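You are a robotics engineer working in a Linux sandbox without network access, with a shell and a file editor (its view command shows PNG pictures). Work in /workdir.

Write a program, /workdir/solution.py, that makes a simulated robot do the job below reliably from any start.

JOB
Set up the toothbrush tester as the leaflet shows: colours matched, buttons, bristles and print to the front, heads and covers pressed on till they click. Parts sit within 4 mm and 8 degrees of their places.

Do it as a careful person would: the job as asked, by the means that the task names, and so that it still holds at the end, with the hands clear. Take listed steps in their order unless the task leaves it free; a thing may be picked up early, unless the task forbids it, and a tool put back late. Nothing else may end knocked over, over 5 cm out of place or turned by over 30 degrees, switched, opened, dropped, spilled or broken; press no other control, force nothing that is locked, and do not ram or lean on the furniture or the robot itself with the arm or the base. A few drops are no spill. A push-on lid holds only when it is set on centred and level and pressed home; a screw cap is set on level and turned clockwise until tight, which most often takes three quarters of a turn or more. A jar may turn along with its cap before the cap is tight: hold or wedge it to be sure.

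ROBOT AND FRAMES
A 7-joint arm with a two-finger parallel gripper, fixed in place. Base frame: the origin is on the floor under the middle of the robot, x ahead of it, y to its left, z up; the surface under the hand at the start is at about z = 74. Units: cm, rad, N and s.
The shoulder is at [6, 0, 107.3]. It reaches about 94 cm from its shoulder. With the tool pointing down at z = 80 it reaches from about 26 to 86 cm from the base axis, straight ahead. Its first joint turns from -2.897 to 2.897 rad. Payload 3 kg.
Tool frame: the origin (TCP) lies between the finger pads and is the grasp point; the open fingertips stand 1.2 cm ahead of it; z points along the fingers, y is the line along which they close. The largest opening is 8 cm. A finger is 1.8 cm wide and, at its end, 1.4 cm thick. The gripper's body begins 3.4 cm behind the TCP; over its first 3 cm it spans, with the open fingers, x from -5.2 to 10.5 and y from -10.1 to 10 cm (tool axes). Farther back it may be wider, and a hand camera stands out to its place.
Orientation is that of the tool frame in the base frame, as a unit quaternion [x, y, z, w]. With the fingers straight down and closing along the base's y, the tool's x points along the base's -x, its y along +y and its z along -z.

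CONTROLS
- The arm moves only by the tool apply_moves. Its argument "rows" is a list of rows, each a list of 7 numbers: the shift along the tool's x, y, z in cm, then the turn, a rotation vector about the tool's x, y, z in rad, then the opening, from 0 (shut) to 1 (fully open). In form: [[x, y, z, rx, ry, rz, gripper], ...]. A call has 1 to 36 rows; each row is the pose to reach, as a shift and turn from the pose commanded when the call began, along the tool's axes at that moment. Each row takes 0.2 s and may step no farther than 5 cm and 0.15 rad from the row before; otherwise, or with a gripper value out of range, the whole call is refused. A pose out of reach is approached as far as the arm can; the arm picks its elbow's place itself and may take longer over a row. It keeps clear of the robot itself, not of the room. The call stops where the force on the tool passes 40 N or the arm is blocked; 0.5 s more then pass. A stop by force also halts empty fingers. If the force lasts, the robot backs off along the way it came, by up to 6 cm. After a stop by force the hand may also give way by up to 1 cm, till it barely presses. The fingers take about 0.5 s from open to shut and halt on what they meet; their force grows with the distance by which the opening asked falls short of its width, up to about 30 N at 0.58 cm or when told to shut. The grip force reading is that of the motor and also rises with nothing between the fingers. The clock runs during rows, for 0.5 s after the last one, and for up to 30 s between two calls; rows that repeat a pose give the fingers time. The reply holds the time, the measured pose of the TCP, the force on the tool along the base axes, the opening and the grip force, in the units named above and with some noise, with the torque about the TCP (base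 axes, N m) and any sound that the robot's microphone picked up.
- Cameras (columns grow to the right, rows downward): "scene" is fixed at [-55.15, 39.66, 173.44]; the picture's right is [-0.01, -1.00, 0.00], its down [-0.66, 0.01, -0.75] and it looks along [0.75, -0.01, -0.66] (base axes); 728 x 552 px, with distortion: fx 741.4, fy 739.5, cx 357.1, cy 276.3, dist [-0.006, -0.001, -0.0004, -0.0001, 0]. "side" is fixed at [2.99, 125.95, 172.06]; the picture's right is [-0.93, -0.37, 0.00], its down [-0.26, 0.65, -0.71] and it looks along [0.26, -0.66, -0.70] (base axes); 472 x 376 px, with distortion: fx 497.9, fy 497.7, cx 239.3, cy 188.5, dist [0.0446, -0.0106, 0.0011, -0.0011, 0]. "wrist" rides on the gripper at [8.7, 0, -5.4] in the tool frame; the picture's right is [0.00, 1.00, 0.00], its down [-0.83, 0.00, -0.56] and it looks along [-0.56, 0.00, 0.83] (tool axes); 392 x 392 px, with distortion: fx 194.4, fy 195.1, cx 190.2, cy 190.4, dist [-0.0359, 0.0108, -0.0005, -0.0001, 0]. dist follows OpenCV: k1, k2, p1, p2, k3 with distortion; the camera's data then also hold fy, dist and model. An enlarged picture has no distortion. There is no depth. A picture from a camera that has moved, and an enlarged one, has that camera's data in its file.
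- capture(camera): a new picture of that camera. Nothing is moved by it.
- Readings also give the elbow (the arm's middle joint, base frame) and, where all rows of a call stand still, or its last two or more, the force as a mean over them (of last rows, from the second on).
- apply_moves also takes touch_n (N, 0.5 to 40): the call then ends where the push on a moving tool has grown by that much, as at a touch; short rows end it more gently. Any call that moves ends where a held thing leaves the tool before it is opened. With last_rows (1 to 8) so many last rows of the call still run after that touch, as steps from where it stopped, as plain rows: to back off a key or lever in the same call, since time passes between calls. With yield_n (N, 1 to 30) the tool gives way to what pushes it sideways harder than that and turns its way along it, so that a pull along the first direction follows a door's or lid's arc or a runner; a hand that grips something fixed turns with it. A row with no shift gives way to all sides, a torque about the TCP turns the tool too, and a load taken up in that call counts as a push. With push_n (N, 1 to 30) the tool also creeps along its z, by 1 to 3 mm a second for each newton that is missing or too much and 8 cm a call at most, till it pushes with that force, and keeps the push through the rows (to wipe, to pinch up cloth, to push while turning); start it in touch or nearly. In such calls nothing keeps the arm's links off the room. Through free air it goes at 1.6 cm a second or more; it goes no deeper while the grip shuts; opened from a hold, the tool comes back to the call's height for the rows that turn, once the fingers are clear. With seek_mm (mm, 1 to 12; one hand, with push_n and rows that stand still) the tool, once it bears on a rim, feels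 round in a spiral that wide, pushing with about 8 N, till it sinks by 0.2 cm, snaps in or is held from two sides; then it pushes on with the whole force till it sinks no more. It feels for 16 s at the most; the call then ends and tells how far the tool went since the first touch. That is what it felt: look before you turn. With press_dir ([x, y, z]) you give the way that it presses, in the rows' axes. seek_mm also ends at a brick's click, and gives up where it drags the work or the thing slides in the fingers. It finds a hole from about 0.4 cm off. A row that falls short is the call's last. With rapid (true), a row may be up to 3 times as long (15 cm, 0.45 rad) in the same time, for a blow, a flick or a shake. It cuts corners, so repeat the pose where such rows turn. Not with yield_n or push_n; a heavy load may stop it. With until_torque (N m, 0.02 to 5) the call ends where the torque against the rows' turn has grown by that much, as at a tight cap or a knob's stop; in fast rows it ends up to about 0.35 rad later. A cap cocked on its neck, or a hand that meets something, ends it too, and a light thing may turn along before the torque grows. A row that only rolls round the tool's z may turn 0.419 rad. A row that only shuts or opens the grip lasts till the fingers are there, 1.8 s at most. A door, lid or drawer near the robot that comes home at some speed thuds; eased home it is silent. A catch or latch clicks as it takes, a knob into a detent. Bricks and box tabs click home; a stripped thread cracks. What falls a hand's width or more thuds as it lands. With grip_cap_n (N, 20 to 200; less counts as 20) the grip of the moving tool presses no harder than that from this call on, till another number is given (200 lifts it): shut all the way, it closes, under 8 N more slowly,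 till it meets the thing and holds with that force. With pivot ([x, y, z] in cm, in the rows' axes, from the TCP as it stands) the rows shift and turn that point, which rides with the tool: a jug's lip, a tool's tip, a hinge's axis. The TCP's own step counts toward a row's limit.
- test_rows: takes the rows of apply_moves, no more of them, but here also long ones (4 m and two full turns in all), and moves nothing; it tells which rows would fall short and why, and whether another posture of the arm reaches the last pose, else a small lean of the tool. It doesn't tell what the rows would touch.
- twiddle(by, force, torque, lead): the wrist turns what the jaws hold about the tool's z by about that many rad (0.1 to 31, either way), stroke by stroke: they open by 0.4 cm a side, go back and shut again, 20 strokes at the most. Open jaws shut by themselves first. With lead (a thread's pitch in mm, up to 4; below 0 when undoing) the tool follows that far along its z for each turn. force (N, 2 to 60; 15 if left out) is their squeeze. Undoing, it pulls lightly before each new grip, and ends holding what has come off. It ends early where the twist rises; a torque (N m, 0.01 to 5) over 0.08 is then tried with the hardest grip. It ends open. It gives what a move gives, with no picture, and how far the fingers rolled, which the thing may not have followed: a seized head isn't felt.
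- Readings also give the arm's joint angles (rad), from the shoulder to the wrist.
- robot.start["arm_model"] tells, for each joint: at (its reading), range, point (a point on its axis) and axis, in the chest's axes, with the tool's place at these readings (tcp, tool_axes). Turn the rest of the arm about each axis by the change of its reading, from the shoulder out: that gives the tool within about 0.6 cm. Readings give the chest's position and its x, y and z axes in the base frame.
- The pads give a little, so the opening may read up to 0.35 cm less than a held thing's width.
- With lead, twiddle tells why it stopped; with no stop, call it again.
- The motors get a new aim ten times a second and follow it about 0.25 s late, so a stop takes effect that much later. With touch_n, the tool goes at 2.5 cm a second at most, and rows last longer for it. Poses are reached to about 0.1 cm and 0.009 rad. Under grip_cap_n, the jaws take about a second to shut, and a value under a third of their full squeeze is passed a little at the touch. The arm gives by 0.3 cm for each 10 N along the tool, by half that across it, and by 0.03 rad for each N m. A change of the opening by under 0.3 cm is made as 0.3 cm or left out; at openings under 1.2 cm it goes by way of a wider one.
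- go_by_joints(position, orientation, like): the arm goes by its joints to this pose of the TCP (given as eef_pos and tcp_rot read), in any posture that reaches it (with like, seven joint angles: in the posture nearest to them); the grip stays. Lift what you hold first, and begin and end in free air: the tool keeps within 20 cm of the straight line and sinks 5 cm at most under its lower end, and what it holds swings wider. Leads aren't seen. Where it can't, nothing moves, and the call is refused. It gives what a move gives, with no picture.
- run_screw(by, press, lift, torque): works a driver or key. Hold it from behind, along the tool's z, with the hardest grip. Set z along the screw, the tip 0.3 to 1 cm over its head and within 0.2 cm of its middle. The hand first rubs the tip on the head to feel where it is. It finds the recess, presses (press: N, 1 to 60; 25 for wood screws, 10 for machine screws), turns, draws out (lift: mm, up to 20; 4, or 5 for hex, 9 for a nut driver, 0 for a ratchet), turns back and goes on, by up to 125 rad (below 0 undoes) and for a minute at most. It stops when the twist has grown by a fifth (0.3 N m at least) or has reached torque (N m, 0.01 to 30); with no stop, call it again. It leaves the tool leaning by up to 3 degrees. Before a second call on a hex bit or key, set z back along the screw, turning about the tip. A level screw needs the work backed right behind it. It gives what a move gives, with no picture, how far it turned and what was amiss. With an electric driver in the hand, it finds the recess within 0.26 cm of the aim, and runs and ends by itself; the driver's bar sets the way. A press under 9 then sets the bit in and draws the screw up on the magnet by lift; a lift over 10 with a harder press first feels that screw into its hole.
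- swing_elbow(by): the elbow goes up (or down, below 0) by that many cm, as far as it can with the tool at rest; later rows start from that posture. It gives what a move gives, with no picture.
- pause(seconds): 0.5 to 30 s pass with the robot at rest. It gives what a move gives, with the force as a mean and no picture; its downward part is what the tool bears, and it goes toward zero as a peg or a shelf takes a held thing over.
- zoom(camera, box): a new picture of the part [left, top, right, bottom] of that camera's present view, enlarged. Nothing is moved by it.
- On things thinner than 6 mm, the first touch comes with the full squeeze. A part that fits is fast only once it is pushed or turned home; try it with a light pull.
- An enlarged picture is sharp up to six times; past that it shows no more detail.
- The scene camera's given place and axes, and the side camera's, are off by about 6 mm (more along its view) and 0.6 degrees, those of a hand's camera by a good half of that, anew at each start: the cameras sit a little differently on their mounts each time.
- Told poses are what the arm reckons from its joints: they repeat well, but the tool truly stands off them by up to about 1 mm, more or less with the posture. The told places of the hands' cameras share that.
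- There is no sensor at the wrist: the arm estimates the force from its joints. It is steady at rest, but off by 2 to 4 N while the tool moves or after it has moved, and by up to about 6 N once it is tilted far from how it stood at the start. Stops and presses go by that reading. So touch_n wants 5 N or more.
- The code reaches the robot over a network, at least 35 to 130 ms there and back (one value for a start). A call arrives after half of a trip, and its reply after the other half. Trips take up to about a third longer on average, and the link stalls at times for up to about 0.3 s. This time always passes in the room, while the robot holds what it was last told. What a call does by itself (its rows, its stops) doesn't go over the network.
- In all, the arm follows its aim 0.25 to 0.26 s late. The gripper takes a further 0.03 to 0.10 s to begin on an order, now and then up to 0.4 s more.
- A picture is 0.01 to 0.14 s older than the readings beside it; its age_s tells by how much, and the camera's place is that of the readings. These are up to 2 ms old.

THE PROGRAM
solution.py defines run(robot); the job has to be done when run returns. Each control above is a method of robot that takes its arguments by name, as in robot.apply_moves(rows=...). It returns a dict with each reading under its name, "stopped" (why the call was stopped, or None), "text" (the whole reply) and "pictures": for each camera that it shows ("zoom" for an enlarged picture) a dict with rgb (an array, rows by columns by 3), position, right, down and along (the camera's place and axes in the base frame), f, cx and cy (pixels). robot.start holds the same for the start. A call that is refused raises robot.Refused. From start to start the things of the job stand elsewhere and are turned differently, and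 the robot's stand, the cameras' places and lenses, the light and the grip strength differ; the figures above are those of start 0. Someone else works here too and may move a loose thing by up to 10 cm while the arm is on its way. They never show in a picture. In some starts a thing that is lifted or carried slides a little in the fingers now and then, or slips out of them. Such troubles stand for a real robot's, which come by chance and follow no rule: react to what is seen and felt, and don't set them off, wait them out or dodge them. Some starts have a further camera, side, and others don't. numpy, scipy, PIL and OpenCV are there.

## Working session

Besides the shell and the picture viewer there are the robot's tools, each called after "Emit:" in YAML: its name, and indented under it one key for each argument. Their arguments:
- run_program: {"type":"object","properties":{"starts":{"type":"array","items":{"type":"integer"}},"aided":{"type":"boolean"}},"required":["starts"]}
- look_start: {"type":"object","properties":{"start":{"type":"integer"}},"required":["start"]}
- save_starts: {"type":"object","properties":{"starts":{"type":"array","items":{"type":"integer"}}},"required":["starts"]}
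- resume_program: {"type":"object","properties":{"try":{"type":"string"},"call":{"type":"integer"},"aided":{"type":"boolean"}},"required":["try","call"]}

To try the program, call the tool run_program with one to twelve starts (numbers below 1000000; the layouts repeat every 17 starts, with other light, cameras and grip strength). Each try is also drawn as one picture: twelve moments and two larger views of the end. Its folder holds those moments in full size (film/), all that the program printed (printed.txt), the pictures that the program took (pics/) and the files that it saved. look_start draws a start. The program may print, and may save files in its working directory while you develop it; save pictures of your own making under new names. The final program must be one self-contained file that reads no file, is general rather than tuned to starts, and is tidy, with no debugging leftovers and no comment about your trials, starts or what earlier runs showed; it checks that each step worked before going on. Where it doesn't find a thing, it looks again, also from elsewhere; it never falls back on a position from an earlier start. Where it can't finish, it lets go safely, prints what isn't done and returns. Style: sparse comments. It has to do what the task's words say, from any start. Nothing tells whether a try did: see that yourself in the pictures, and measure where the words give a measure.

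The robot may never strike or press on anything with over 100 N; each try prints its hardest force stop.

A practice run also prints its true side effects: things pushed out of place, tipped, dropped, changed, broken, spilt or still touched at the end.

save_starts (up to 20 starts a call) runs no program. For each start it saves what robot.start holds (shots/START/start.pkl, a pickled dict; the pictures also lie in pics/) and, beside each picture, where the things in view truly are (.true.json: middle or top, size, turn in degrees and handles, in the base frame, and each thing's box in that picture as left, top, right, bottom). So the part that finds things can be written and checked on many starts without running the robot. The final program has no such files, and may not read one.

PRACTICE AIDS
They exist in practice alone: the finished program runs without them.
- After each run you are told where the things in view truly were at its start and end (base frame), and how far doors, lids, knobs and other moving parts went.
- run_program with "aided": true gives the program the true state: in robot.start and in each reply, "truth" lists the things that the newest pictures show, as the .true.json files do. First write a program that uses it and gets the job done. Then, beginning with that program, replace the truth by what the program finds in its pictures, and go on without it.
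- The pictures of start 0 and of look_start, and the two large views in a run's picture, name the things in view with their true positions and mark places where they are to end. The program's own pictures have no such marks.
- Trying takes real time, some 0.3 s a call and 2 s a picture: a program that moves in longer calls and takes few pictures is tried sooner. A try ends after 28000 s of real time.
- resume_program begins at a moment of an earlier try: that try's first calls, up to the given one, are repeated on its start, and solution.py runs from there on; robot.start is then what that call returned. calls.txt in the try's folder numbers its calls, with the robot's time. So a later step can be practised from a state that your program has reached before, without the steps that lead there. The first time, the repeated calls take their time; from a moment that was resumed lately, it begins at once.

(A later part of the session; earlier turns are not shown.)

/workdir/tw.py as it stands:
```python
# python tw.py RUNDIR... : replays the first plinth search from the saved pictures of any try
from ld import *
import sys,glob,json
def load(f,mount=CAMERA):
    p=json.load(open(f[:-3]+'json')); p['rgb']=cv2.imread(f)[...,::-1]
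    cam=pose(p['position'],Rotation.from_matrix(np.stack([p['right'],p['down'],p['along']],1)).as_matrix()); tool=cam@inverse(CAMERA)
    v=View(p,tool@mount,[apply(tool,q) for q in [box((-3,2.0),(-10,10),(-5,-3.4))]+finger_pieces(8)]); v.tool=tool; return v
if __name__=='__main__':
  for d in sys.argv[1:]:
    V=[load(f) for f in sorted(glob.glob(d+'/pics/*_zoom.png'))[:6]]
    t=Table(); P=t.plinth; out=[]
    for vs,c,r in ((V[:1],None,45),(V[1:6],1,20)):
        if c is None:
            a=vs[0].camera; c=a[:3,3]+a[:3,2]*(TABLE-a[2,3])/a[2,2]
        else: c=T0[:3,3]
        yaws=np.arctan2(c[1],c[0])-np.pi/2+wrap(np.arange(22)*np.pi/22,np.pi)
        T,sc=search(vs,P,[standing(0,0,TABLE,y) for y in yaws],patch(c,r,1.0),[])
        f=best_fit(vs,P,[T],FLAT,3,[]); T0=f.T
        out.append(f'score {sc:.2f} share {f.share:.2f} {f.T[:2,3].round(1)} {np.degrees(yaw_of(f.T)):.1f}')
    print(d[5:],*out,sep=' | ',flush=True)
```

View /workdir/runs/052_start1035/film.png

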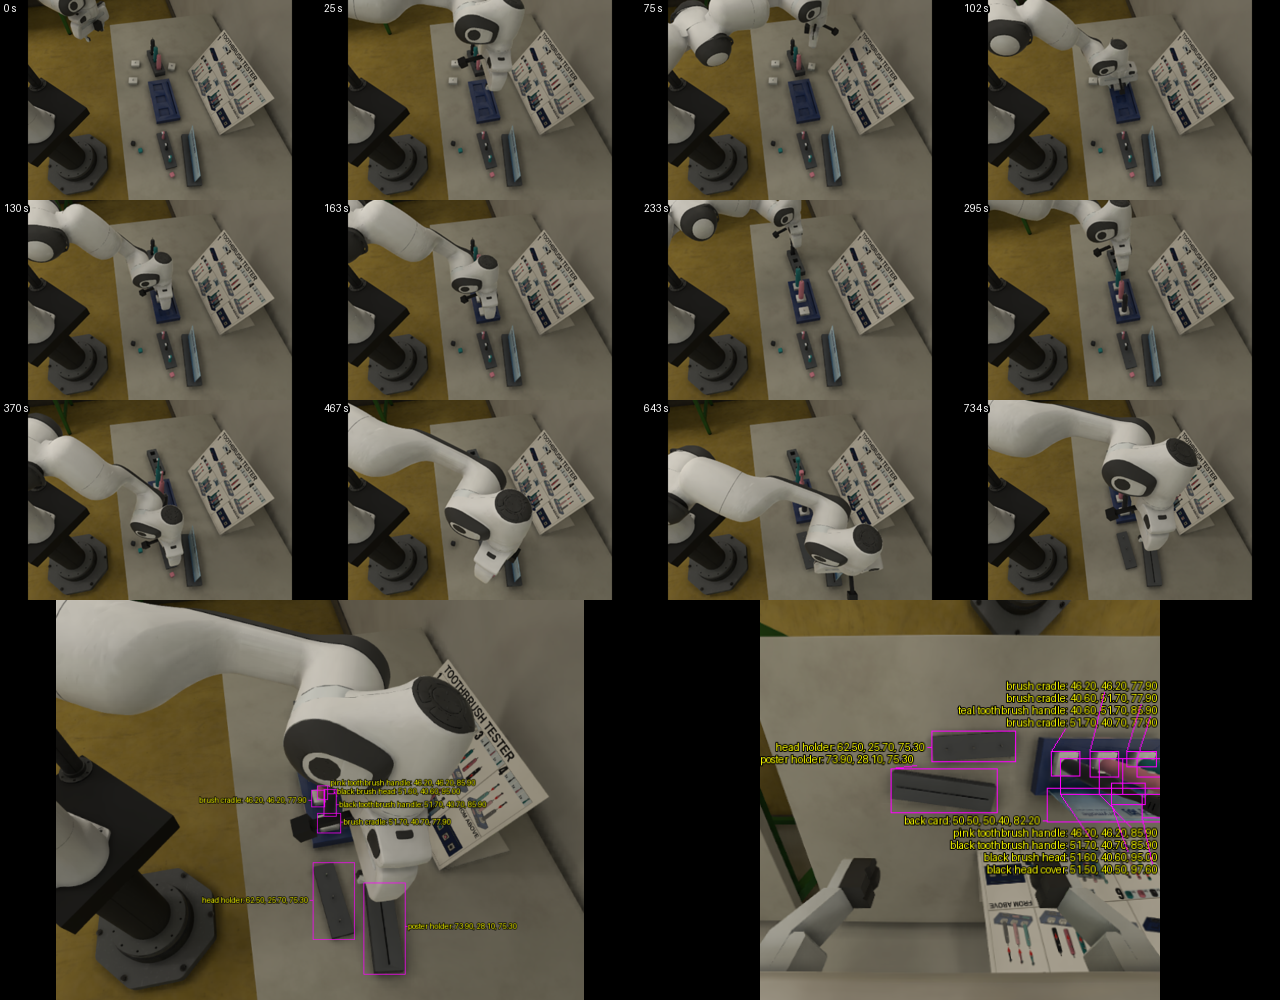

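```bash
cd /workdir && ls && wc -l src/*.py && cat src/4_find.py
```

```text
cal0.py
cal1.py
cal2.py
col.py
dev.py
ed.py
ends.py
exp.py
expc.py
layouts.pkl
ld.py
lg.sh
lib0.py
m0.npy
meas.py
meas2.py
mk.sh
mkstate.py
mont.py
pics
ref.py
rg.py
rs.py
runs
rx.py
seq.py
sf.py
shots
showlog.py
solution.py
src
src_final1.txt
src_final2.txt
src_final3.txt
src_old1
src_old10
src_old11
src_old12
src_old13
src_old14
src_old15
src_old2
src_old3
src_old4
src_old5
src_old6
src_old7
src_old8
src_old9
st.py
start0
state.pkl
t.py
t2.py
tall.py
tc.py
tcard.py
tcard2.py
th.py
th2.py
tk.py
tm.py
tp.py
tpa.sh
tq.py
ts.py
tsc.py
tsc2.py
tsv.py
tw.py
tw2.py
v
x1.py
x2.py
x3.py
x4.py
x5.py
x6.py
x7.py
xd.py
xd1.py
xd2.py
xd3.py
xd4.py
xd5.py
xd6.py
xd7.py
xe.py
xh.py
xr.py
   121 src/1_geo.py
   125 src/2_shapes.py
   212 src/3_see.py
   344 src/4_find.py
   150 src/5_arm.py
    66 src/6_eye.py
   456 src/7_plan.py
   665 src/8_job.py
  2139 total


# ---------------------------------------------------------------- finding things

# Bounds of brightness, log(red / green) and log(blue / green), all relative to the table.
TONES = {
    "teal": ((0.15, 1.4), (-9, -0.45), (-0.1, 0.32)),
    "pink": ((0.35, 2.0), (0.22, 9), (0.05, 0.4)),
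    "blue": ((0.15, 1.0), (-9, 0.0), (0.36, 9)),
    "sky": ((0.6, 2.0), (-0.7, -0.09), (0.08, 0.45)),
    "white": ((1.2, 9), (-0.11, 0.09), (-0.07, 0.16)),
    "black": ((-9, 0.43), (-0.3, 0.2), (-0.03, 0.3)),
    "grey": ((0.15, 0.7), (-0.22, 0.12), (0.04, 0.28)),
    "table": ((0.62, 1.35), (-0.12, 0.12), (-0.1, 0.11)),
}


@lru_cache(200)
def ink_map(view, ink, local=False):
    """How well each pixel agrees with an ink, from 0 to 1."""
    colour = view.smooth / np.median(view.smooth[~view.blind], 0)
    log, bright = np.log(colour + 0.03), colour.mean(2)
    if local:
        step = round(view.f / 47)
        around = cv2.medianBlur(np.clip(bright[::step, ::step] * 100, 0, 255).astype(np.uint8), 15)
        bright = bright / np.clip(cv2.resize(around, view.size) / 100, 0.92, 1.25)
    tones = bright, log[..., 0] - log[..., 1], log[..., 2] - log[..., 1]
    return np.prod([np.clip(np.minimum(tone - low, high - tone) / soft + 0.5, 0, 1)
                    for tone, (low, high), soft in zip(tones, TONES[ink], (0.16, 0.1, 0.08))], 0)


def probes(thing, rest):
    """Points that show the thing's ink from above, and points just round it, for a thing at that pose."""
    if thing.kind in ("leaflet", "card"):
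        half, low, high, lean = (21, 1, 26.5, 0.53) if thing.kind == "leaflet" else (10, 5, 14, 0)
        board = rest @ pose(R=np.c_[X, Y, Z + lean * Y])
        across, up = np.linspace(1 - half, half - 1, 8), np.linspace(low, high - 1, 5)
        around = box((-half - 2, half + 2), (0,), up), box(across[::2], (0,), (-2, high + 2))
        return apply(board, box(across, (0,), up)), apply(board, np.vstack(around))
    solids = thing.shape.solids[:1] if thing.kind == "cradle" else thing.shape.solids
    body = np.vstack([vertices for vertices, ink in solids if not ink])
    middle, half = (body.max(0) + body.min(0)) / 2, np.ptp(body, axis=0) / 2
    counts = np.clip(half + 0.25, 1, 6).astype(int)
    steps = [np.linspace(-1, 1, n) * max(0.55 * h, h - 0.9) * (n > 1) for h, n in zip(half, counts)]
    inner, body = apply(rest, box(*steps) + middle), apply(rest, body)
    top = body[:, 2].max()
    inner[:, 2] += (top - inner[:, 2]) * (0.6 if top < TABLE + 4 else 0.15)
    corners = cv2.boxPoints(cv2.minAreaRect(body[:, :2].astype(np.float32)))
    outer = []
    for a, b in zip(corners, np.roll(corners, 1, 0)):
        away = unit((a + b) / 2 - corners.mean(0)) * (0.8 + 0.3 * min(top - TABLE, 3))
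        outer += [(*(a + t * (b - a) + away), inner[:, 2].mean()) for t in (0.15, 0.5, 0.85)]
    return inner, np.array(outer)


def patch(centre, radius, step):
    span = np.arange(-radius, radius + 0.01, step)
    return box(centre[0] + span, centre[1] + span, (0,))


def search(views, thing, rests, spots, others):
    """Tries the thing at all spots, resting in each of the given ways; gives the best pose and its score."""
    known = [(other, piece) for other in others for piece in other.pieces()]
    alike = [piece for other, piece in known if other.kind == "leaflet" or other.ink == thing.ink
             or (thing.ink == "black" and other.ink == "grey" and other.kind != thing.kind + " holder")]
    inks, rings = [], []
    for view in views:
        ink = ring = np.where(view.draw(alike, grow=3), 0.15, ink_map(view, thing.ink, thing.kind == "cradle"))
        if thing.kind in ("cradle", "cover"):
            ring = np.maximum(ink, (1 - ink_map(view, "table")) * ~view.draw([piece for _, piece in known], grow=3))
        inks.append(np.dstack([ink * ~view.blind, ~view.blind]).astype(np.float32))
        rings.append(np.dstack([ring * ~view.blind, ~view.blind]).astype(np.float32))

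    def inked(places, points, images):
        total = 0
        for view, image in zip(views, images):
            pixels = view.project(places[:, None] + points).astype(np.float32)
            total += np.vstack([cv2.remap(image, part, None, cv2.INTER_LINEAR).mean(1)
                                for part in np.array_split(pixels, len(pixels) // 30000 + 1)])
        return total[:, 0] / (total[:, 1] + 0.2 * (min(len(views), 5) - total[:, 1]).clip(0))

    level = probes(thing, rests[0])[0].mean(0) * Z
    spots = spots[inked(spots, level[None], [cv2.dilate(image, np.ones((13, 13))) for image in inks]) > 0.3]
    for refuted in thing.refuted:
        spots = spots[norm(spots[:, :2] - refuted[:2]) > 1.5]
    best = None, 0.0
    for rest in rests if len(spots) else ():
        inner, outer = probes(thing, rest)
        places = spots - inner.mean(0) * (1, 1, 0)
        score = inked(places, inner, inks) - inked(places, outer, rings)
        if score.max() > best[1]:
            ties = places[(score > score.max() - 0.03) & (norm(places - places[score.argmax()]) < 3)]
            best = shifted(rest, ties.mean(0)), score.max()
    return best


# ---------------------------------------------------------------- what stands where

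STORED = {"handle": 0.6, "head": 1.2, "card": 0.4}      # height of a part's foot in its holder
STAND = 30                                              # radius of the robot's stand
FLAT = (1.5, 1.5, 0, 0, 0, 0.2)
TIPS = {                                                # turns from upright in which a fallen part may rest
    "cradle": [0 * X, 1.57 * X, 1.57 * Y, 2.7 * X, 2.6 * Y],
    "handle": [tip * X for tip in (0, 1.57, 1.3, 1.85, 0.9)],
    "head": [tip * X for tip in (0, 1.57, 1.3, 1.85)],
    "cover": [0 * X, 1.57 * X, np.pi * X],
    "card": [tip * X for tip in (0, 1.57, -1.57, 1.3, -1.3, 0.6, -0.6)],
}


def likenesses(thing, T):
    """The turns of a thing about its own axis that look much alike."""
    count, period = {"cradle": (2, np.pi), "cover": (2, np.pi / 2), "handle": (16, 2 * np.pi),
                     "head": (8, 2 * np.pi)}.get(thing.kind, (1, 0))
    return [T @ standing(0, 0, 0, k * period / count) for k in range(count)]


def missing(views, part):
    """Whether most of the views lack the part's colour at its place."""
    core = apply(part.T, np.outer((0.3, 0.5, 0.7), Z) * part.shape.solids[0][0][:, 2].max())
    inked = [view.sample(view.project(core), ink_map(view, part.ink, part.kind == "cradle")).mean()
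             for view in views if view.shows(view.project(core)).all()]
    return bool(inked) and np.median(inked) < 0.5


def button_angle(view, T):
    return angle(-T[:3, 1], view.camera[:3, 3] - apply(T, 9.5 * Z))


def shows_button(views, T):
    """Whether one of the views shows a handle's white button where that pose has it."""
    for view in views:
        button, body = view.sample(view.project(apply(T, [(0, -1.26, 9.5), (0, -1.26, 10.8)])))[0, :, 1]
        if button_angle(view, T) < 1.25 and button > 1.25 * body + 10:
            return True
    return False


class Table:
    """The things of the job, and where they were last seen."""

    def __init__(self):
        self.plinth, self.leaflet = Thing("plinth", "blue"), Thing("leaflet", "white")
        self.holders = {kind: Thing(name + " holder", "grey")
                        for kind, name in (("handle", "handle"), ("head", "head"), ("card", "poster"))}
        self.parts = [Thing("cradle", "white") for _ in POCKETS]
        self.parts += [Thing(kind, ink) for kind in ("handle", "head", "cover") for ink in COLOURS]
        self.parts.append(Thing("card", "sky"))
        self.views = []
        self.edge = None        # a pose on the table's front edge, with y inwards

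    def known(self, *but):
        things = self.plinth, self.leaflet, *self.holders.values(), *self.parts
        return [thing for thing in things if thing.T is not None and thing not in but]

    def ground(self, spots, inset=0.0):
        """The height over the table of the plinth or holder that is under each spot."""
        heights = np.zeros(len(spots))
        for stand in self.known(self.leaflet, *self.parts):
            top = stand.shape.solids[0][0].max(0)
            heights[(abs(apply(inverse(stand.T), spots))[:, :2] < top[:2] - inset).all(1)] = top[2]
        return heights

    def seek(self, views, thing, centre, radius):
        """Looks for an upright thing round a centre; notes its pose if it is there."""
        large = np.ptp(thing.shape.vertices[:, 0]) > 10
        count = 22 if large else 8 if thing.kind == "cradle" else 1
        yaws = np.arctan2(centre[1], centre[0]) - np.pi / 2 + wrap(np.arange(count) * np.pi / count, np.pi)
        rests = [standing(0, 0, TABLE + STORED.get(thing.kind, 0), yaw) for yaw in yaws]
        T, score = search(views, thing, rests, patch(centre, radius, 1.0 if large else 0.45), self.known(thing))
        thing.T = None
        if score > (0.6 if thing.kind == "cover" else 0.33):
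            starts = [T] if thing.kind in ROUND else likenesses(thing, T)
            slack = FLAT[:5] + (0 if thing.kind in ROUND else 0.2,)
            found = best_fit(views, thing, starts, slack, 3 if large else 0.7, self.known())
            thing.T = found.T if found.share > 0.45 else None if large else T
        return thing.T is not None

    def seek_stored(self, views, part):
        """Looks for a part in the sockets of its holder."""
        holder = self.holders[part.kind]
        if holder.T is None:
            return False
        sockets = apply(holder.T, box(SOCKETS[part.kind], (0,), (0,))) * (1, 1, 0)
        rest = pose((0, 0, TABLE + STORED[part.kind]), holder.T[:3, :3])
        T, score = search(views, part, [rest], np.vstack([patch(s, 0.3, 0.15) for s in sockets]), self.known(part))
        part.T = shifted(rest, sockets[norm(sockets - T[:3, 3]).argmin()]) if score > 0.2 else None
        return part.T is not None

    def guesses(self, views, part, spots):
        """For each way that a fallen part may rest, the pose that its colour suggests; the likeliest first."""
        found, heights = [], self.ground(spots)
        low = (part.kind in self.holders) | (self.ground(spots, 1.5) == 0)
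        spots = np.vstack([spots[low], (spots + np.outer(heights, Z))[heights > 0]])
        for tip in TIPS[part.kind]:
            rests = [part.resting(turn(yaw * Z) @ turn(tip)) for yaw in np.arange(24) * np.pi / 12]
            found.append(search(views, part, rests, spots, self.known(part)))
        return [T for T, score in sorted(found, key=lambda guess: -guess[1]) if score > 0.3]

    def settle(self, views, part):
        """Measures the whole pose of a fallen part in close views; tells whether it is there."""
        starts, pivot = [part.T], pose(part.shape.vertices.mean(0))
        for T in self.guesses(views, part, patch(part.middle(), 3, 0.3)):
            if part.kind in ROUND:
                ends = [T] if T[2, 2] > 0.9 else [T, T @ pivot @ pose(R=turn(np.pi * Y)) @ inverse(pivot)]
                starts += [end @ standing(0, 0, 0, k * np.pi / 2) for end in ends for k in range(4)]
            else:
                middle = pose(part.middle(T))
                yaws = np.arange(12) * np.pi / 6 if part.kind != "card" else (0, np.pi)
                starts += [middle @ standing(0, 0, 0, yaw) @ inverse(middle) @ T for yaw in yaws]
        settings = (1, 1, 0.5, 0.1, 0.1, 0.3), 0.6 + 0.06 * part.size, self.known()
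        found = best_fit(views, part, starts, *settings)
        if found.share < 0.9:
            centred = [shifted(T, (part.middle(found.T) - part.middle(T)) * (1, 1, 0)) for T in starts]
            found = best_fit(views, part, [found.T] + centred, *settings)
        # A cradle's outline is the same either way up, but its peg cannot be sunk in what it rests on.
        peg = apply(found.T, [3.2 * Z])
        if part.kind == "cradle" and peg[0, 2] < TABLE + self.ground(peg)[0] - 0.4:
            found.T = found.T @ pose(2.2 * Z, turn(np.pi * X))
        starts = likenesses(part, found.T)
        if part.kind == "handle":
            unseen = max(starts, key=lambda T: min(button_angle(view, T) for view in views))
            starts = [T @ standing(0, 0, 0, spin) for T in starts if shows_button(views, T)
                      for spin in (0, -0.2, 0.2, -0.4, 0.4)] or [unseen]
        found = best_fit(views, part, starts, (0.5, 0.5, 0.5, 0.2, 0.2, 0.2), 0.4, self.known())
        middle = part.middle(found.T)
        if found.share <= 0.6 or middle[2] < TABLE + self.ground(middle[None], 0.2)[0] - 0.3:
            return False
        lowest = min(part.points(found.T), key=lambda point: point[2])
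        sunk = TABLE + self.ground(lowest[None])[0] - lowest[2]
        part.T = shifted(found.T, sunk * (abs(sunk) < 0.4) * Z)
        part.faced = part.kind != "handle" or shows_button(views, found.T)
        # One end of a fallen part can pass for a cover of its colour.
        for other in self.parts:
            if other is not part and other.ink == part.ink and other.T is not None and not other.done:
                if other.kind == "cover" and norm(apply(part.T, part.shape.skin) - other.middle()).min() < 0.8:
                    other.refuted, other.T = (*other.refuted, other.middle()), None
        return True

    def tell_front(self, views, card):
        """Turns the card's pose to agree with its print, which has a dark band at the foot. Its back is plain."""
        view = max(views, key=lambda view: abs(unit(apply(inverse(card.T), view.camera[:3, 3]))[1]))
        reds = []
        for z in (3.0, 7.0, 11.0):
            points = apply(card.T, box(np.arange(-9, 9.1, 0.5), (0,), (z,)))
            free = ~np.any([other.hides(view.camera[:3, 3], points) for other in self.known(card)], 0)
            reds.append(np.median(view.sample(view.project(points[free if free.any() else ~free]))[..., 0]))
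        foot, top = np.array(reds)[::2] < 0.6 * reds[1]
        if (foot or top) != (apply(inverse(card.T), view.camera[:3, 3])[1] < 0):
            card.T = card.T @ standing(0, 0, 0, np.pi)
        swung_round = card.lost is not None and abs(card.T[2, 2]) < 0.3 and card.T[:3, 0] @ card.lost[:3, 0] < 0
        if not foot and (top or swung_round):
            card.T = card.T @ pose(14 * Z, turn(np.pi * Y))

    def take_stock(self, views, held=None):
        """Finds the leaflet, the holders and the loose parts; gives the parts that it could not find."""
        self.views, centre = views, self.plinth.T[:3, 3]
        if self.edge is None:
            self.find_edge()
        loose = [part for part in self.parts if not (part.done or part.clicked or part is held)]
        before = {part: part.T for part in loose}
        for part in loose:
            part.T = None
        self.follow(views, self.leaflet, centre, 60)
        for kind in ("card", "handle", "head", "cradle", "cover"):
            parts = sorted((part for part in loose if part.kind == kind and not part.fallen),
                           key=lambda part: part.ink != "pink")
            holder = self.holders.get(kind)
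            if holder and parts and self.seek(views, parts[0], centre, 65):
                self.follow(views, holder, parts[0].T[:3, 3], 8)
            elif holder and holder.T is not None:
                self.follow(views, holder, holder.T[:3, 3], 14)
            for part in parts:
                if kind in ROUND and self.seek_stored(views, part):
                    continue
                if kind == "card" or before[part] is None or not self.seek(views, part, before[part][:3, 3], 0.9):
                    self.seek(views, part, centre, 65)
        for part in loose:
            if part.fallen:
                part.T = next(iter(self.guesses(views, part, patch(centre, 65, 0.6))), None)
        return [part for part in loose if part.T is None]

    def follow(self, views, thing, centre, radius):
        """Looks for a large thing unless it is seen where it was. It keeps its pose if it is not found."""
        before = thing.T
        if before is None or fit(views, thing, before, (0.2, 0.2, 0, 0, 0, 0.01), 0.3, self.known()).share < 0.6:
            if not self.seek(views, thing, centre, radius):
                thing.T = before

    def bare(self, points):
        """Whether the last wide pictures show the bare table at all these points."""
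        seen = np.zeros(len(points))
        for view in self.views:
            pixels = view.project(points)
            seen = np.maximum(seen, view.sample(pixels, ink_map(view, "table"))[0] * view.shows(pixels))
        return seen > 0.6

    def bears(self, part, T):
        """Whether the table reaches under the whole of the part, were it at T."""
        points = part.points(T)
        corners = cv2.boxPoints(cv2.minAreaRect(points[:, :2].astype(np.float32)))
        return self.bare(np.c_[corners, np.full(4, TABLE)]).all()

    def find_edge(self):
        """Finds the table's front edge, as the clearest long step in colour before the plinth."""
        depths, clearest = np.arange(-45, -8, 0.2), 0.03
        for yaw in np.linspace(-0.2, 0.2, 81):
            frame, steps = self.plinth.T @ standing(0, 0, 0, yaw), []
            for view in self.views:
                pixels = view.project(apply(frame, box(np.arange(-45, 46, 3), depths, (0,))))
                colours = np.log(view.sample(pixels)[0].clip(0) + 5).reshape(-1, len(depths), 3)
                seen = view.shows(pixels).reshape(-1, len(depths))
                steps.append(np.ma.array(norm(colours[:, 2:] - colours[:, :-2]), mask=~(seen[:, 2:] & seen[:, :-2])))
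            steps = np.ma.vstack(steps)
            clear = np.where(steps.count(0) > 30, np.ma.median(steps, 0).filled(0), 0)
            if clear.max() > clearest:
                clearest, self.edge = clear.max(), frame @ pose(depths[clear.argmax() + 1] * Y)

    def inset(self, points):
        """How far points lie inside the table's front edge."""
        return np.inf if self.edge is None else apply(inverse(self.edge), points)[..., 1]

    def gap(self, points):
        """How far a set of points keeps over the table, or else beyond its edge and the robot's stand."""
        beyond = np.minimum(-self.inset(points), norm(points[..., :2]) - STAND)
        return np.maximum(points[..., 2].min(-1) - TABLE, beyond.min(-1))

    def read_labels(self, view):
        """Gives each part its place, by the colours of the labels on the plinth's front."""
        spots = [view.project(apply(self.plinth.T, box(u + np.linspace(-1.5, 1.5, 7), (-6,), (1.3, 1.5, 1.7))))
                 for u in POCKETS]
        labels = np.log([np.median(view.sample(pixels)[0], 0) + 3 for pixels in spots])
        redness = labels[:, 0] - labels[:, 1]
        teal, black, pink = np.argsort(redness)
        if min(redness[pink] - redness[black], redness[black] - redness[teal]) < 0.2:
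            return False
        for k, pocket in enumerate((teal, pink, black)):
            cradle, handle, head, cover = self.parts[k:12:3]
            cradle.base, cradle.seat = self.plinth, (POCKETS[pocket], -1.2, 2.3)
            handle.base, handle.seat = cradle, (0, 0, 2.2)
            head.base, head.seat = handle, (0, 0, 13.0)
            cover.base, cover.seat = head, (0, -0.3, 5.1)
        self.parts[-1].base, self.parts[-1].seat = self.plinth, (0, 4.6, 1.2)
        return True
```

```bash
cd /workdir && cat tw2.py; cat mk.sh; ls tries | tail -20
```

```text
from tw import *
def one(vs,c,r,P):
    yaws=np.arctan2(c[1],c[0])-np.pi/2+wrap(np.arange(22)*np.pi/22,np.pi)
    T,sc=search(vs,P,[standing(0,0,TABLE,y) for y in yaws],patch(c,r,1.0),[])
    if T is None: return 0,0,None
    f=best_fit(vs,P,[T],FLAT,3,[]); return sc,f.share,f.T
out=[]; seen=set()
for d in sys.argv[2:]:
    s=int(d.split('start')[-1]); fs=sorted(glob.glob(d+'/pics/*_zoom.png'))
    if s in seen or len(fs)<12: continue
    seen.add(s); P=Thing('plinth','blue'); tr=[t for t in truth(s) if t['name']=='tester plinth']
    if not tr: continue
    true=np.array(tr[0]['centre'][:2]); V=[load(f) for f in fs[:10]]
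    for i,v in enumerate(V[:5]):
        a=v.camera; c=a[:3,3]+a[:3,2]*(TABLE-a[2,3])/a[2,2]
        sc,sh,T=one([v],c,45,P); out.append((s,1,sc,sh,99 if T is None else norm(T[:2,3]-true)))
        if sc>0.33 and sh>0.45:
            vs=[w for w in V[i+1:i+6] if w.f<220]
            sc,sh,T=one(vs,T[:3,3],20,P); out.append((s,5,sc,sh,99 if T is None else norm(T[:2,3]-true))); break
pickle.dump(out,open(sys.argv[1],'wb'))
cd /workdir; cat src/*.py dev.py $1 > solution.py; python -m pyflakes solution.py 2>/dev/null | grep -v "redefinition\|imported but"; python -c "import ast;ast.parse(open('/workdir/solution.py').read())"ls: cannot access 'tries': No such file or directory
```

```bash
cd /workdir && cat src/8_job.py | head -340
```

```text
# ---------------------------------------------------------------- the job

ENTRY = {"cradle": 0.7, "handle": 1.0, "head": 1.8, "cover": 1.8, "card": 1.8}     # how deep a part goes on
CLICKING = ("head", "cover")
FIRM = 33       # the force, in N, up to which these are pressed on
PLAY = {    # how far a thing that takes a part may be from where it was last seen
    "plinth": (0.3, 0.3, 0.05, 0, 0, 0.01), "cradle": (0.1, 0.1, 0.02, 0, 0, 0.02),
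    "handle": (0.2, 0.2, 0.02, 0.015, 0.015, 0.03), "head": (0.3, 0.3, 0.02, 0.01, 0.01, 0.08),
}
TRIES = 14


class Job:
    def __init__(self, robot):
        self.arm = Arm(robot)
        self.eye = Eye(self.arm)
        self.table = Table()
        self.planner = Planner(self.arm, self.table)
        self.plinth = self.table.plinth
        self.first_bearing = self.arm.bearing(self.arm.at)
        self.held = self.grip = None        # the part in the hand, and its pose in the tool frame
        self.attempts = 0                   # to mount it with this grip

    # ------------------------------------------------------------ moving

    def go(self, goal):
        """Takes the tool to a pose by a clear path; tells whether there was one."""
        arm = self.arm
        stations = self.planner.path(goal, max(arm.opening, arm.width), self.held and (self.held, self.grip))
        if stations is None:
            return False
        arrived = (arm.through(stations) and arm.raise_elbow()
                   and (np.allclose(stations[-1], goal) or arm.through([goal])))
        self.check_grip()
        if not arrived:
            raise Trouble("the arm was stopped on its way")
        return True

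    def reach(self, goal, what):
        if not (self.go(goal) or self.go(shifted(self.arm.aim, 8 * Z)) and self.go(goal)):
            raise Trouble(f"there is no way to {what}")

    def withdraw(self):
        """Rises clear of everything and takes a plain posture, from wherever the arm has got to."""
        arm = self.arm
        bearing = arm.bearing(arm.at)
        height = TABLE + (50 if self.held else 40)
        plain = pose((55 * np.cos(bearing), 55 * np.sin(bearing), height), down(bearing + np.pi))
        arm.through([shifted(arm.at, 3 * Z)])
        self.check_grip()
        if not self.attempt(self.reach, plain, "withdraw"):
            arm.through([shifted(arm.at, max(0, height - arm.at[2, 3]) * Z)])
            arm.by_joints(plain, arm.solve(plain))
            self.check_grip()
        if not self.held:
            arm.width = 8

    def check_grip(self):
        part = self.held
        if part:
            part.T = self.arm.at @ self.grip
            if self.arm.opening < 0.1:
                self.held, part.T, part.lost, part.fallen, part.refuted = None, None, part.T, True, ()
                raise Trouble(f"the {part.name} slipped out")

    def held_grasp(self):
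        return Grasp(inverse(self.grip), self.arm.opening)

    def let_go(self):
        arm = self.arm
        arm.follow([shifted(arm.aim, (arm.at[2, 3] - arm.aim[2, 3]) * Z)])
        arm.jaws(arm.opening + (2.6 if self.held and self.held.kind == "head" else 1.7), 4)
        self.held = None
        arm.shift(HOVER * Z, 0.8)

    def view_from(self, target, yaw, elevation, distance):
        station = self.eye.station(target, yaw, elevation, distance)
        surfaces, load = self.planner.surfaces(self.held), self.held and (self.held, self.grip)
        return self.planner.clearance(station, 8, surfaces, load) > 2 and self.go(station)

    def views_of(self, thing, margin, count):
        """Close pictures of a thing from several sides."""
        middle, distance, views = thing.middle(), 16 + 0.6 * thing.size, []
        for aside, elevation in ((0.7, 1.05), (-0.7, 1.05), (0, 1.45), (1.7, 1.15), (-1.7, 1.15), (0, 0.8), (3.1, 1.3)):
            yaw = np.arctan2(middle[1], middle[0]) + np.pi + aside
            if len(views) < count and any(self.view_from(middle, yaw, elevation, distance + d) for d in (0, 8, 18, 30)):
                views.append(self.eye.shoot(thing.points(), margin))
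        if len(views) < 2:
            raise Trouble(f"the camera does not get at the {thing.name}")
        return views

    # ------------------------------------------------------------ looking round

    def find_plinth(self):
        for swing in (0.3, 1.0, -0.4, 1.7, -1.1, 2.4):
            bearing = np.clip(self.first_bearing - swing * np.copysign(1, self.first_bearing), -2.2, 2.2)
            middle = np.array([55 * np.cos(bearing), 55 * np.sin(bearing), TABLE])
            if self.view_from(middle, bearing + np.pi, 1.35, 46):
                if self.table.seek([self.eye.wide()], self.plinth, middle, 45):
                    return
        raise Trouble("the plinth was not found")

    def overview(self, wider=False):
        """Wide pictures of the table round the plinth."""
        T, front = self.plinth.T, yaw_of(self.plinth.T) + FRONT
        spots = [((-36, 0, 0), 1.33, 44), ((-14, 0, 0), 1.33, 42), ((0, 29, 13), 0.75, 52), ((10, 0, 0), 1.33, 42),
                 ((30, 0, 0), 1.33, 44)]
        if wider:
            spots = [((u, v, 0), 1.2, 45) for u, v in ((48, -5), (25, 18), (0, 12), (-25, 18), (-50, 5), (0, -12))]
        views = []
        for target, elevation, distance in spots:
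            if any(self.view_from(apply(T, target), front, elevation, distance + more) for more in (0, 7)):
                views.append(self.eye.wide(self.held.pieces() if self.held else ()))
        if not views:
            raise Trouble("the camera does not get over the table")
        return views

    def calibrate(self, wide):
        top, front = apply(self.plinth.T, 3 * Z), yaw_of(self.plinth.T) + FRONT
        views = []
        for aside, elevation, distance in ((0, 1.5, 27), (-1.5, 1.35, 30), (1.4, 1.35, 30), (0.8, 1.0, 29),
                                           (-0.7, 1.1, 36), (0, 0.85, 28)):
            if self.view_from(top, front + aside, elevation, distance):
                views.append(self.eye.shoot(self.plinth.points(), 1.0))
        if len(views) < 4 or self.eye.calibrate(views + wide, self.plinth) > 0.6:
            raise Trouble("the camera could not be calibrated")
        if not any(self.table.read_labels(view) for view in views[::-1]):
            raise Trouble("the labels could not be read")

    def prepare(self):
        self.arm.through([shifted(self.arm.at, max(0, TABLE + 40 - self.arm.at[2, 3]) * Z)])
        self.find_plinth()
        views = self.overview()
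        if not self.table.seek(views, self.plinth, self.plinth.T[:3, 3], 20):
            raise Trouble("the plinth was lost from sight")
        self.table.seek(views, self.table.leaflet, self.plinth.T[:3, 3], 60)
        self.calibrate(views)
        self.take_stock(views)

    def take_stock(self, views):
        if self.table.take_stock(views, self.held):
            for part in self.table.take_stock(views + self.overview(wider=True), self.held):
                part.fallen, part.refuted = not part.fallen, ()

    def survey(self):
        """Looks anew where everything is, and whether what was mounted is still in its place."""
        self.withdraw()
        views, before = self.overview(), self.plinth.T
        self.table.follow(views, self.plinth, before[:3, 3], 14)
        for part in self.table.parts:
            if part.done or part.clicked:
                part.T = self.plinth.T @ inverse(before) @ part.T
        for part in reversed(self.table.parts[:-1]):
            bears = any(other.base is part and other.done for other in self.table.parts)
            if part.done and not bears and missing(views, part):
                self.attempt(self.confirm, part)
        self.take_stock(views)

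    # ------------------------------------------------------------ looking closely

    def sight(self, thing, slack, reach, starts=None, frame=None):
        """Measures a thing's pose anew in an enlarged picture; tells whether it was where it should be."""
        view = self.eye.shoot(thing.points(), reach)
        found = best_fit([view], thing, starts or [thing.T], slack, reach, self.table.known(), frame)
        if found.share > 0.5:
            thing.T = found.T
        return found.share > 0.5

    def sight_below(self, part, examined):
        """Measures the part under the open hand. The card is seen edge-on, so only its place across shows."""
        if part.kind == "card":
            return self.sight(part, (0.02, 0.3, 0.02, 0, 0, 0.03), 0.6, frame=part.T @ pose(7 * Z))
        if examined:
            return self.sight(part, (0.3, 0.3, 0, 0, 0, 0.03), 0.6)
        return self.sight(part, FLAT, 0.6, likenesses(part, part.T))

    def sight_held(self):
        """Measures how the part sits between the fingers; tells whether that is sure."""
        self.check_grip()
        part, tool = self.held, self.arm.at
        card = part.kind == "card"
        for far in (False, True, False):
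            view = self.eye.shoot(part.points(), 4 if far else 0.8, held=True)
            found = fit_held(view, part, tool, self.grip, self.arm.opening, self.table.known(), far)
            if found.share > 0.55:
                part.T, self.grip = found.T, inverse(tool) @ found.T
            if found.share > 0.8 and not far or card:
                break
        return found.share > (0.9 if card else 0.55)

    def examine(self, part):
        """Measures the whole pose of a part from several sides."""
        views = self.views_of(part, 3, 3 if part.fallen or part.kind != "card" else 2)
        found = fit(views, part, part.T, (1, 1, 0.2, 0.02, 0.02, 0.1), 1.0, self.table.known())
        if part.kind == "card" and found.share > 0.7:
            part.T = found.T
        elif not self.table.settle(views, part):
            part.refuted += (part.middle(),)
            raise Trouble(f"the {part.name} is not where it seemed to be")
        if part.kind == "card":
            self.table.tell_front(views, part)

    # ------------------------------------------------------------ taking parts

    def goal(self, part):
        yaw = yaw_of(part.base.T if part.kind == "cover" else self.plinth.T)
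        return standing(*apply(part.base.T, part.seat), yaw)

    def goals(self, part):
        count = SYMMETRY.get(part.kind, 1)
        return [(self.goal(part) @ standing(0, 0, 0, 2 * np.pi * k / count), 0.0) for k in range(count)]

    def serving(self, card):
        """The grasps with which the card can be mounted."""
        return [grasp for grasp in GRASPS["card"] if self.planner.link(card, [grasp], self.goals(card))]

    def second_grasp(self, card, grasp, T):
        """A grasp that serves for mounting the card, and to which the hand can turn as the card stands at T."""
        surfaces = self.planner.surfaces(card)

        def turns_to(other, _):
            return all(self.arm.solve(tool) is not None and self.planner.clearance(tool, 1, surfaces) > 1
                       for tool in self.arm.line(T @ grasp.T, T @ other.T))

        return self.planner.link(card, list(filter(grasp.akin, self.serving(card))), [(T, 0)], turns_to)

    def gate(self, card, options):
        """Where the card, taken with the best of these grasps, turns in towards its slot."""
        serving = self.serving(card)
        costs = [(grasp.cost + other.cost, np.sign(grasp.T[0, 3])) for grasp in options
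                 for other in filter(grasp.akin, serving)]
        _, side = min(costs, default=(0, 1))
        return self.plinth.T @ standing(28 * side, -7, 0, -0.4 * side)

    def route(self, part, options, direct=True):
        """Chooses a grasp and where to bring the part with it: to its place, or else to a stopover."""
        planner, goals, verdicts = self.planner, self.goals(part), {}

        def in_sight(grasp, _):
            return part.kind not in CLICKING or lean_of(grasp.T) < 0.6

        def helps(grasp, T):
            if part.kind == "card":
                return self.second_grasp(part, grasp, T)
            if not direct or T[2, 2] < 0.8 and norm(T[2, :3] - part.T[2, :3]) > 0.1:
                return True
            if id(T) not in verdicts:
                moved = replace(part, T=T)
                steep = [other for other in grasps_for(moved) if lean_of(other.T) < 1.45]
                serving = planner.takes(moved, part, among=steep)
                upright = [(other, cost) for other, cost in stopovers if other[2, 2] > 0.8 > T[2, 2]]
                verdicts[id(T)] = planner.link(part, serving, goals, in_sight) or planner.link(part, serving, upright)
            return verdicts[id(T)]

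        choice = direct and part.faced and planner.link(part, options, goals, in_sight)
        if choice:
            return choice
        stopovers = planner.stopovers(part, self.gate(part, options) if part.kind == "card" else None)
        return planner.link(part, options, stopovers, helps)

    def approach(self, part, direct):
        """Brings the open hand over the part and gives the grasp."""
        examined = part.fallen or part.kind == "card"
        if examined:
            self.examine(part)
        for _ in range(5):
            choice = self.route(part, self.planner.takes(part), direct)
            if choice:
                grasp, believed, shunned = choice[0], part.T, part.shunned
                self.arm.width, part.shunned = min(grasp.width + grasp.play, 8), (*shunned, grasp.T)
                if not self.go(backed(grasp.tool(part.T), HOVER)):
                    continue
                if level(self.arm.at):
                    return grasp
                if self.sight_below(part, examined):
                    change, part.shunned = inverse(believed) @ part.T, shunned
                    if norm(change[:3, 3]) < 0.6 and norm(rotvec(change)) < 0.2:
                        return grasp
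                    continue
            elif examined and direct:
                self.free(part)
            self.examine(part)
            examined = True
        raise Trouble(f"the hand does not get at the {part.name}")

    def free(self, part):
        """Makes room round a part that the hand does not get at."""
        if part.kind == "card" and abs(part.T[2, 1]) > 0.7:
            self.shift_card(part)
            raise Trouble("the card had to be slid, and wants a new look")
        choice = part.kind != "card" and self.planner.way_out(part)
        if choice:
            return self.drag(part, *choice)
        grasp, others = self.planner.obstacles(part)
        if not others:
            raise Trouble(f"the {part.name} is hemmed in")
        for other in others:
            self.take(other, direct=False)
            self.put_aside(lambda _, T: not self.planner.hinders(other, T, part, grasp))

    def drag(self, part, tool, way):
        """Draws a part into the open with the shut fingertips on its top."""
        arm = self.arm
        arm.jaws(0)
        self.reach(shifted(tool, HOVER * Z), f"the {part.name}")
        part.shunned += (inverse(part.T) @ tool,)
        if not arm.trim(shifted(tool, 0.6 * Z), 0.5, touch_n=9):
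            raise Trouble(f"the fingers did not get down to the {part.name}")
        arm.trim(shifted(tool, -0.1 * Z), 0.15)
        arm.press(arm.line(arm.aim, shifted(arm.aim, way), 0.3), push_n=8)
        arm.shift(HOVER * Z, 0.5)
        part.T, part.fallen = shifted(part.T, 0.7 * way), True

    def shift_card(self, card):
        """Moves a lying card on: off what it rests on, or else to the table's edge."""
        if self.table.edge is None:
            raise Trouble("the table's edge was not found")
        if card.middle()[2] < TABLE + 0.6:
            self.slide(card)
        elif choice := self.planner.scoop(card):
            self.scoop(card, *choice)
        elif choice := self.planner.way_out(card):
            self.drag(card, *choice)
        else:
            raise Trouble("the card is hemmed in")
        card.lost = card.T

    def scoop(self, card, grasp, hold, stations):
        """Hooks a finger under a raised edge of the card, lifts it off and lays it flat in the open."""
        arm, tool = self.arm, grasp.tool(card.T)
        arm.jaws(grasp.width + grasp.play)
        self.reach(backed(tool, HOVER), "the card")
        card.shunned += (hold,)
        if not arm.trim(tool, 0.4, touch_n=8):
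            arm.through([backed(arm.aim, HOVER)], 1.0)
            raise Trouble("the finger did not get under the card")
        arm.jaws(0, 5)
        self.held, self.grip = card, inverse(hold)
```

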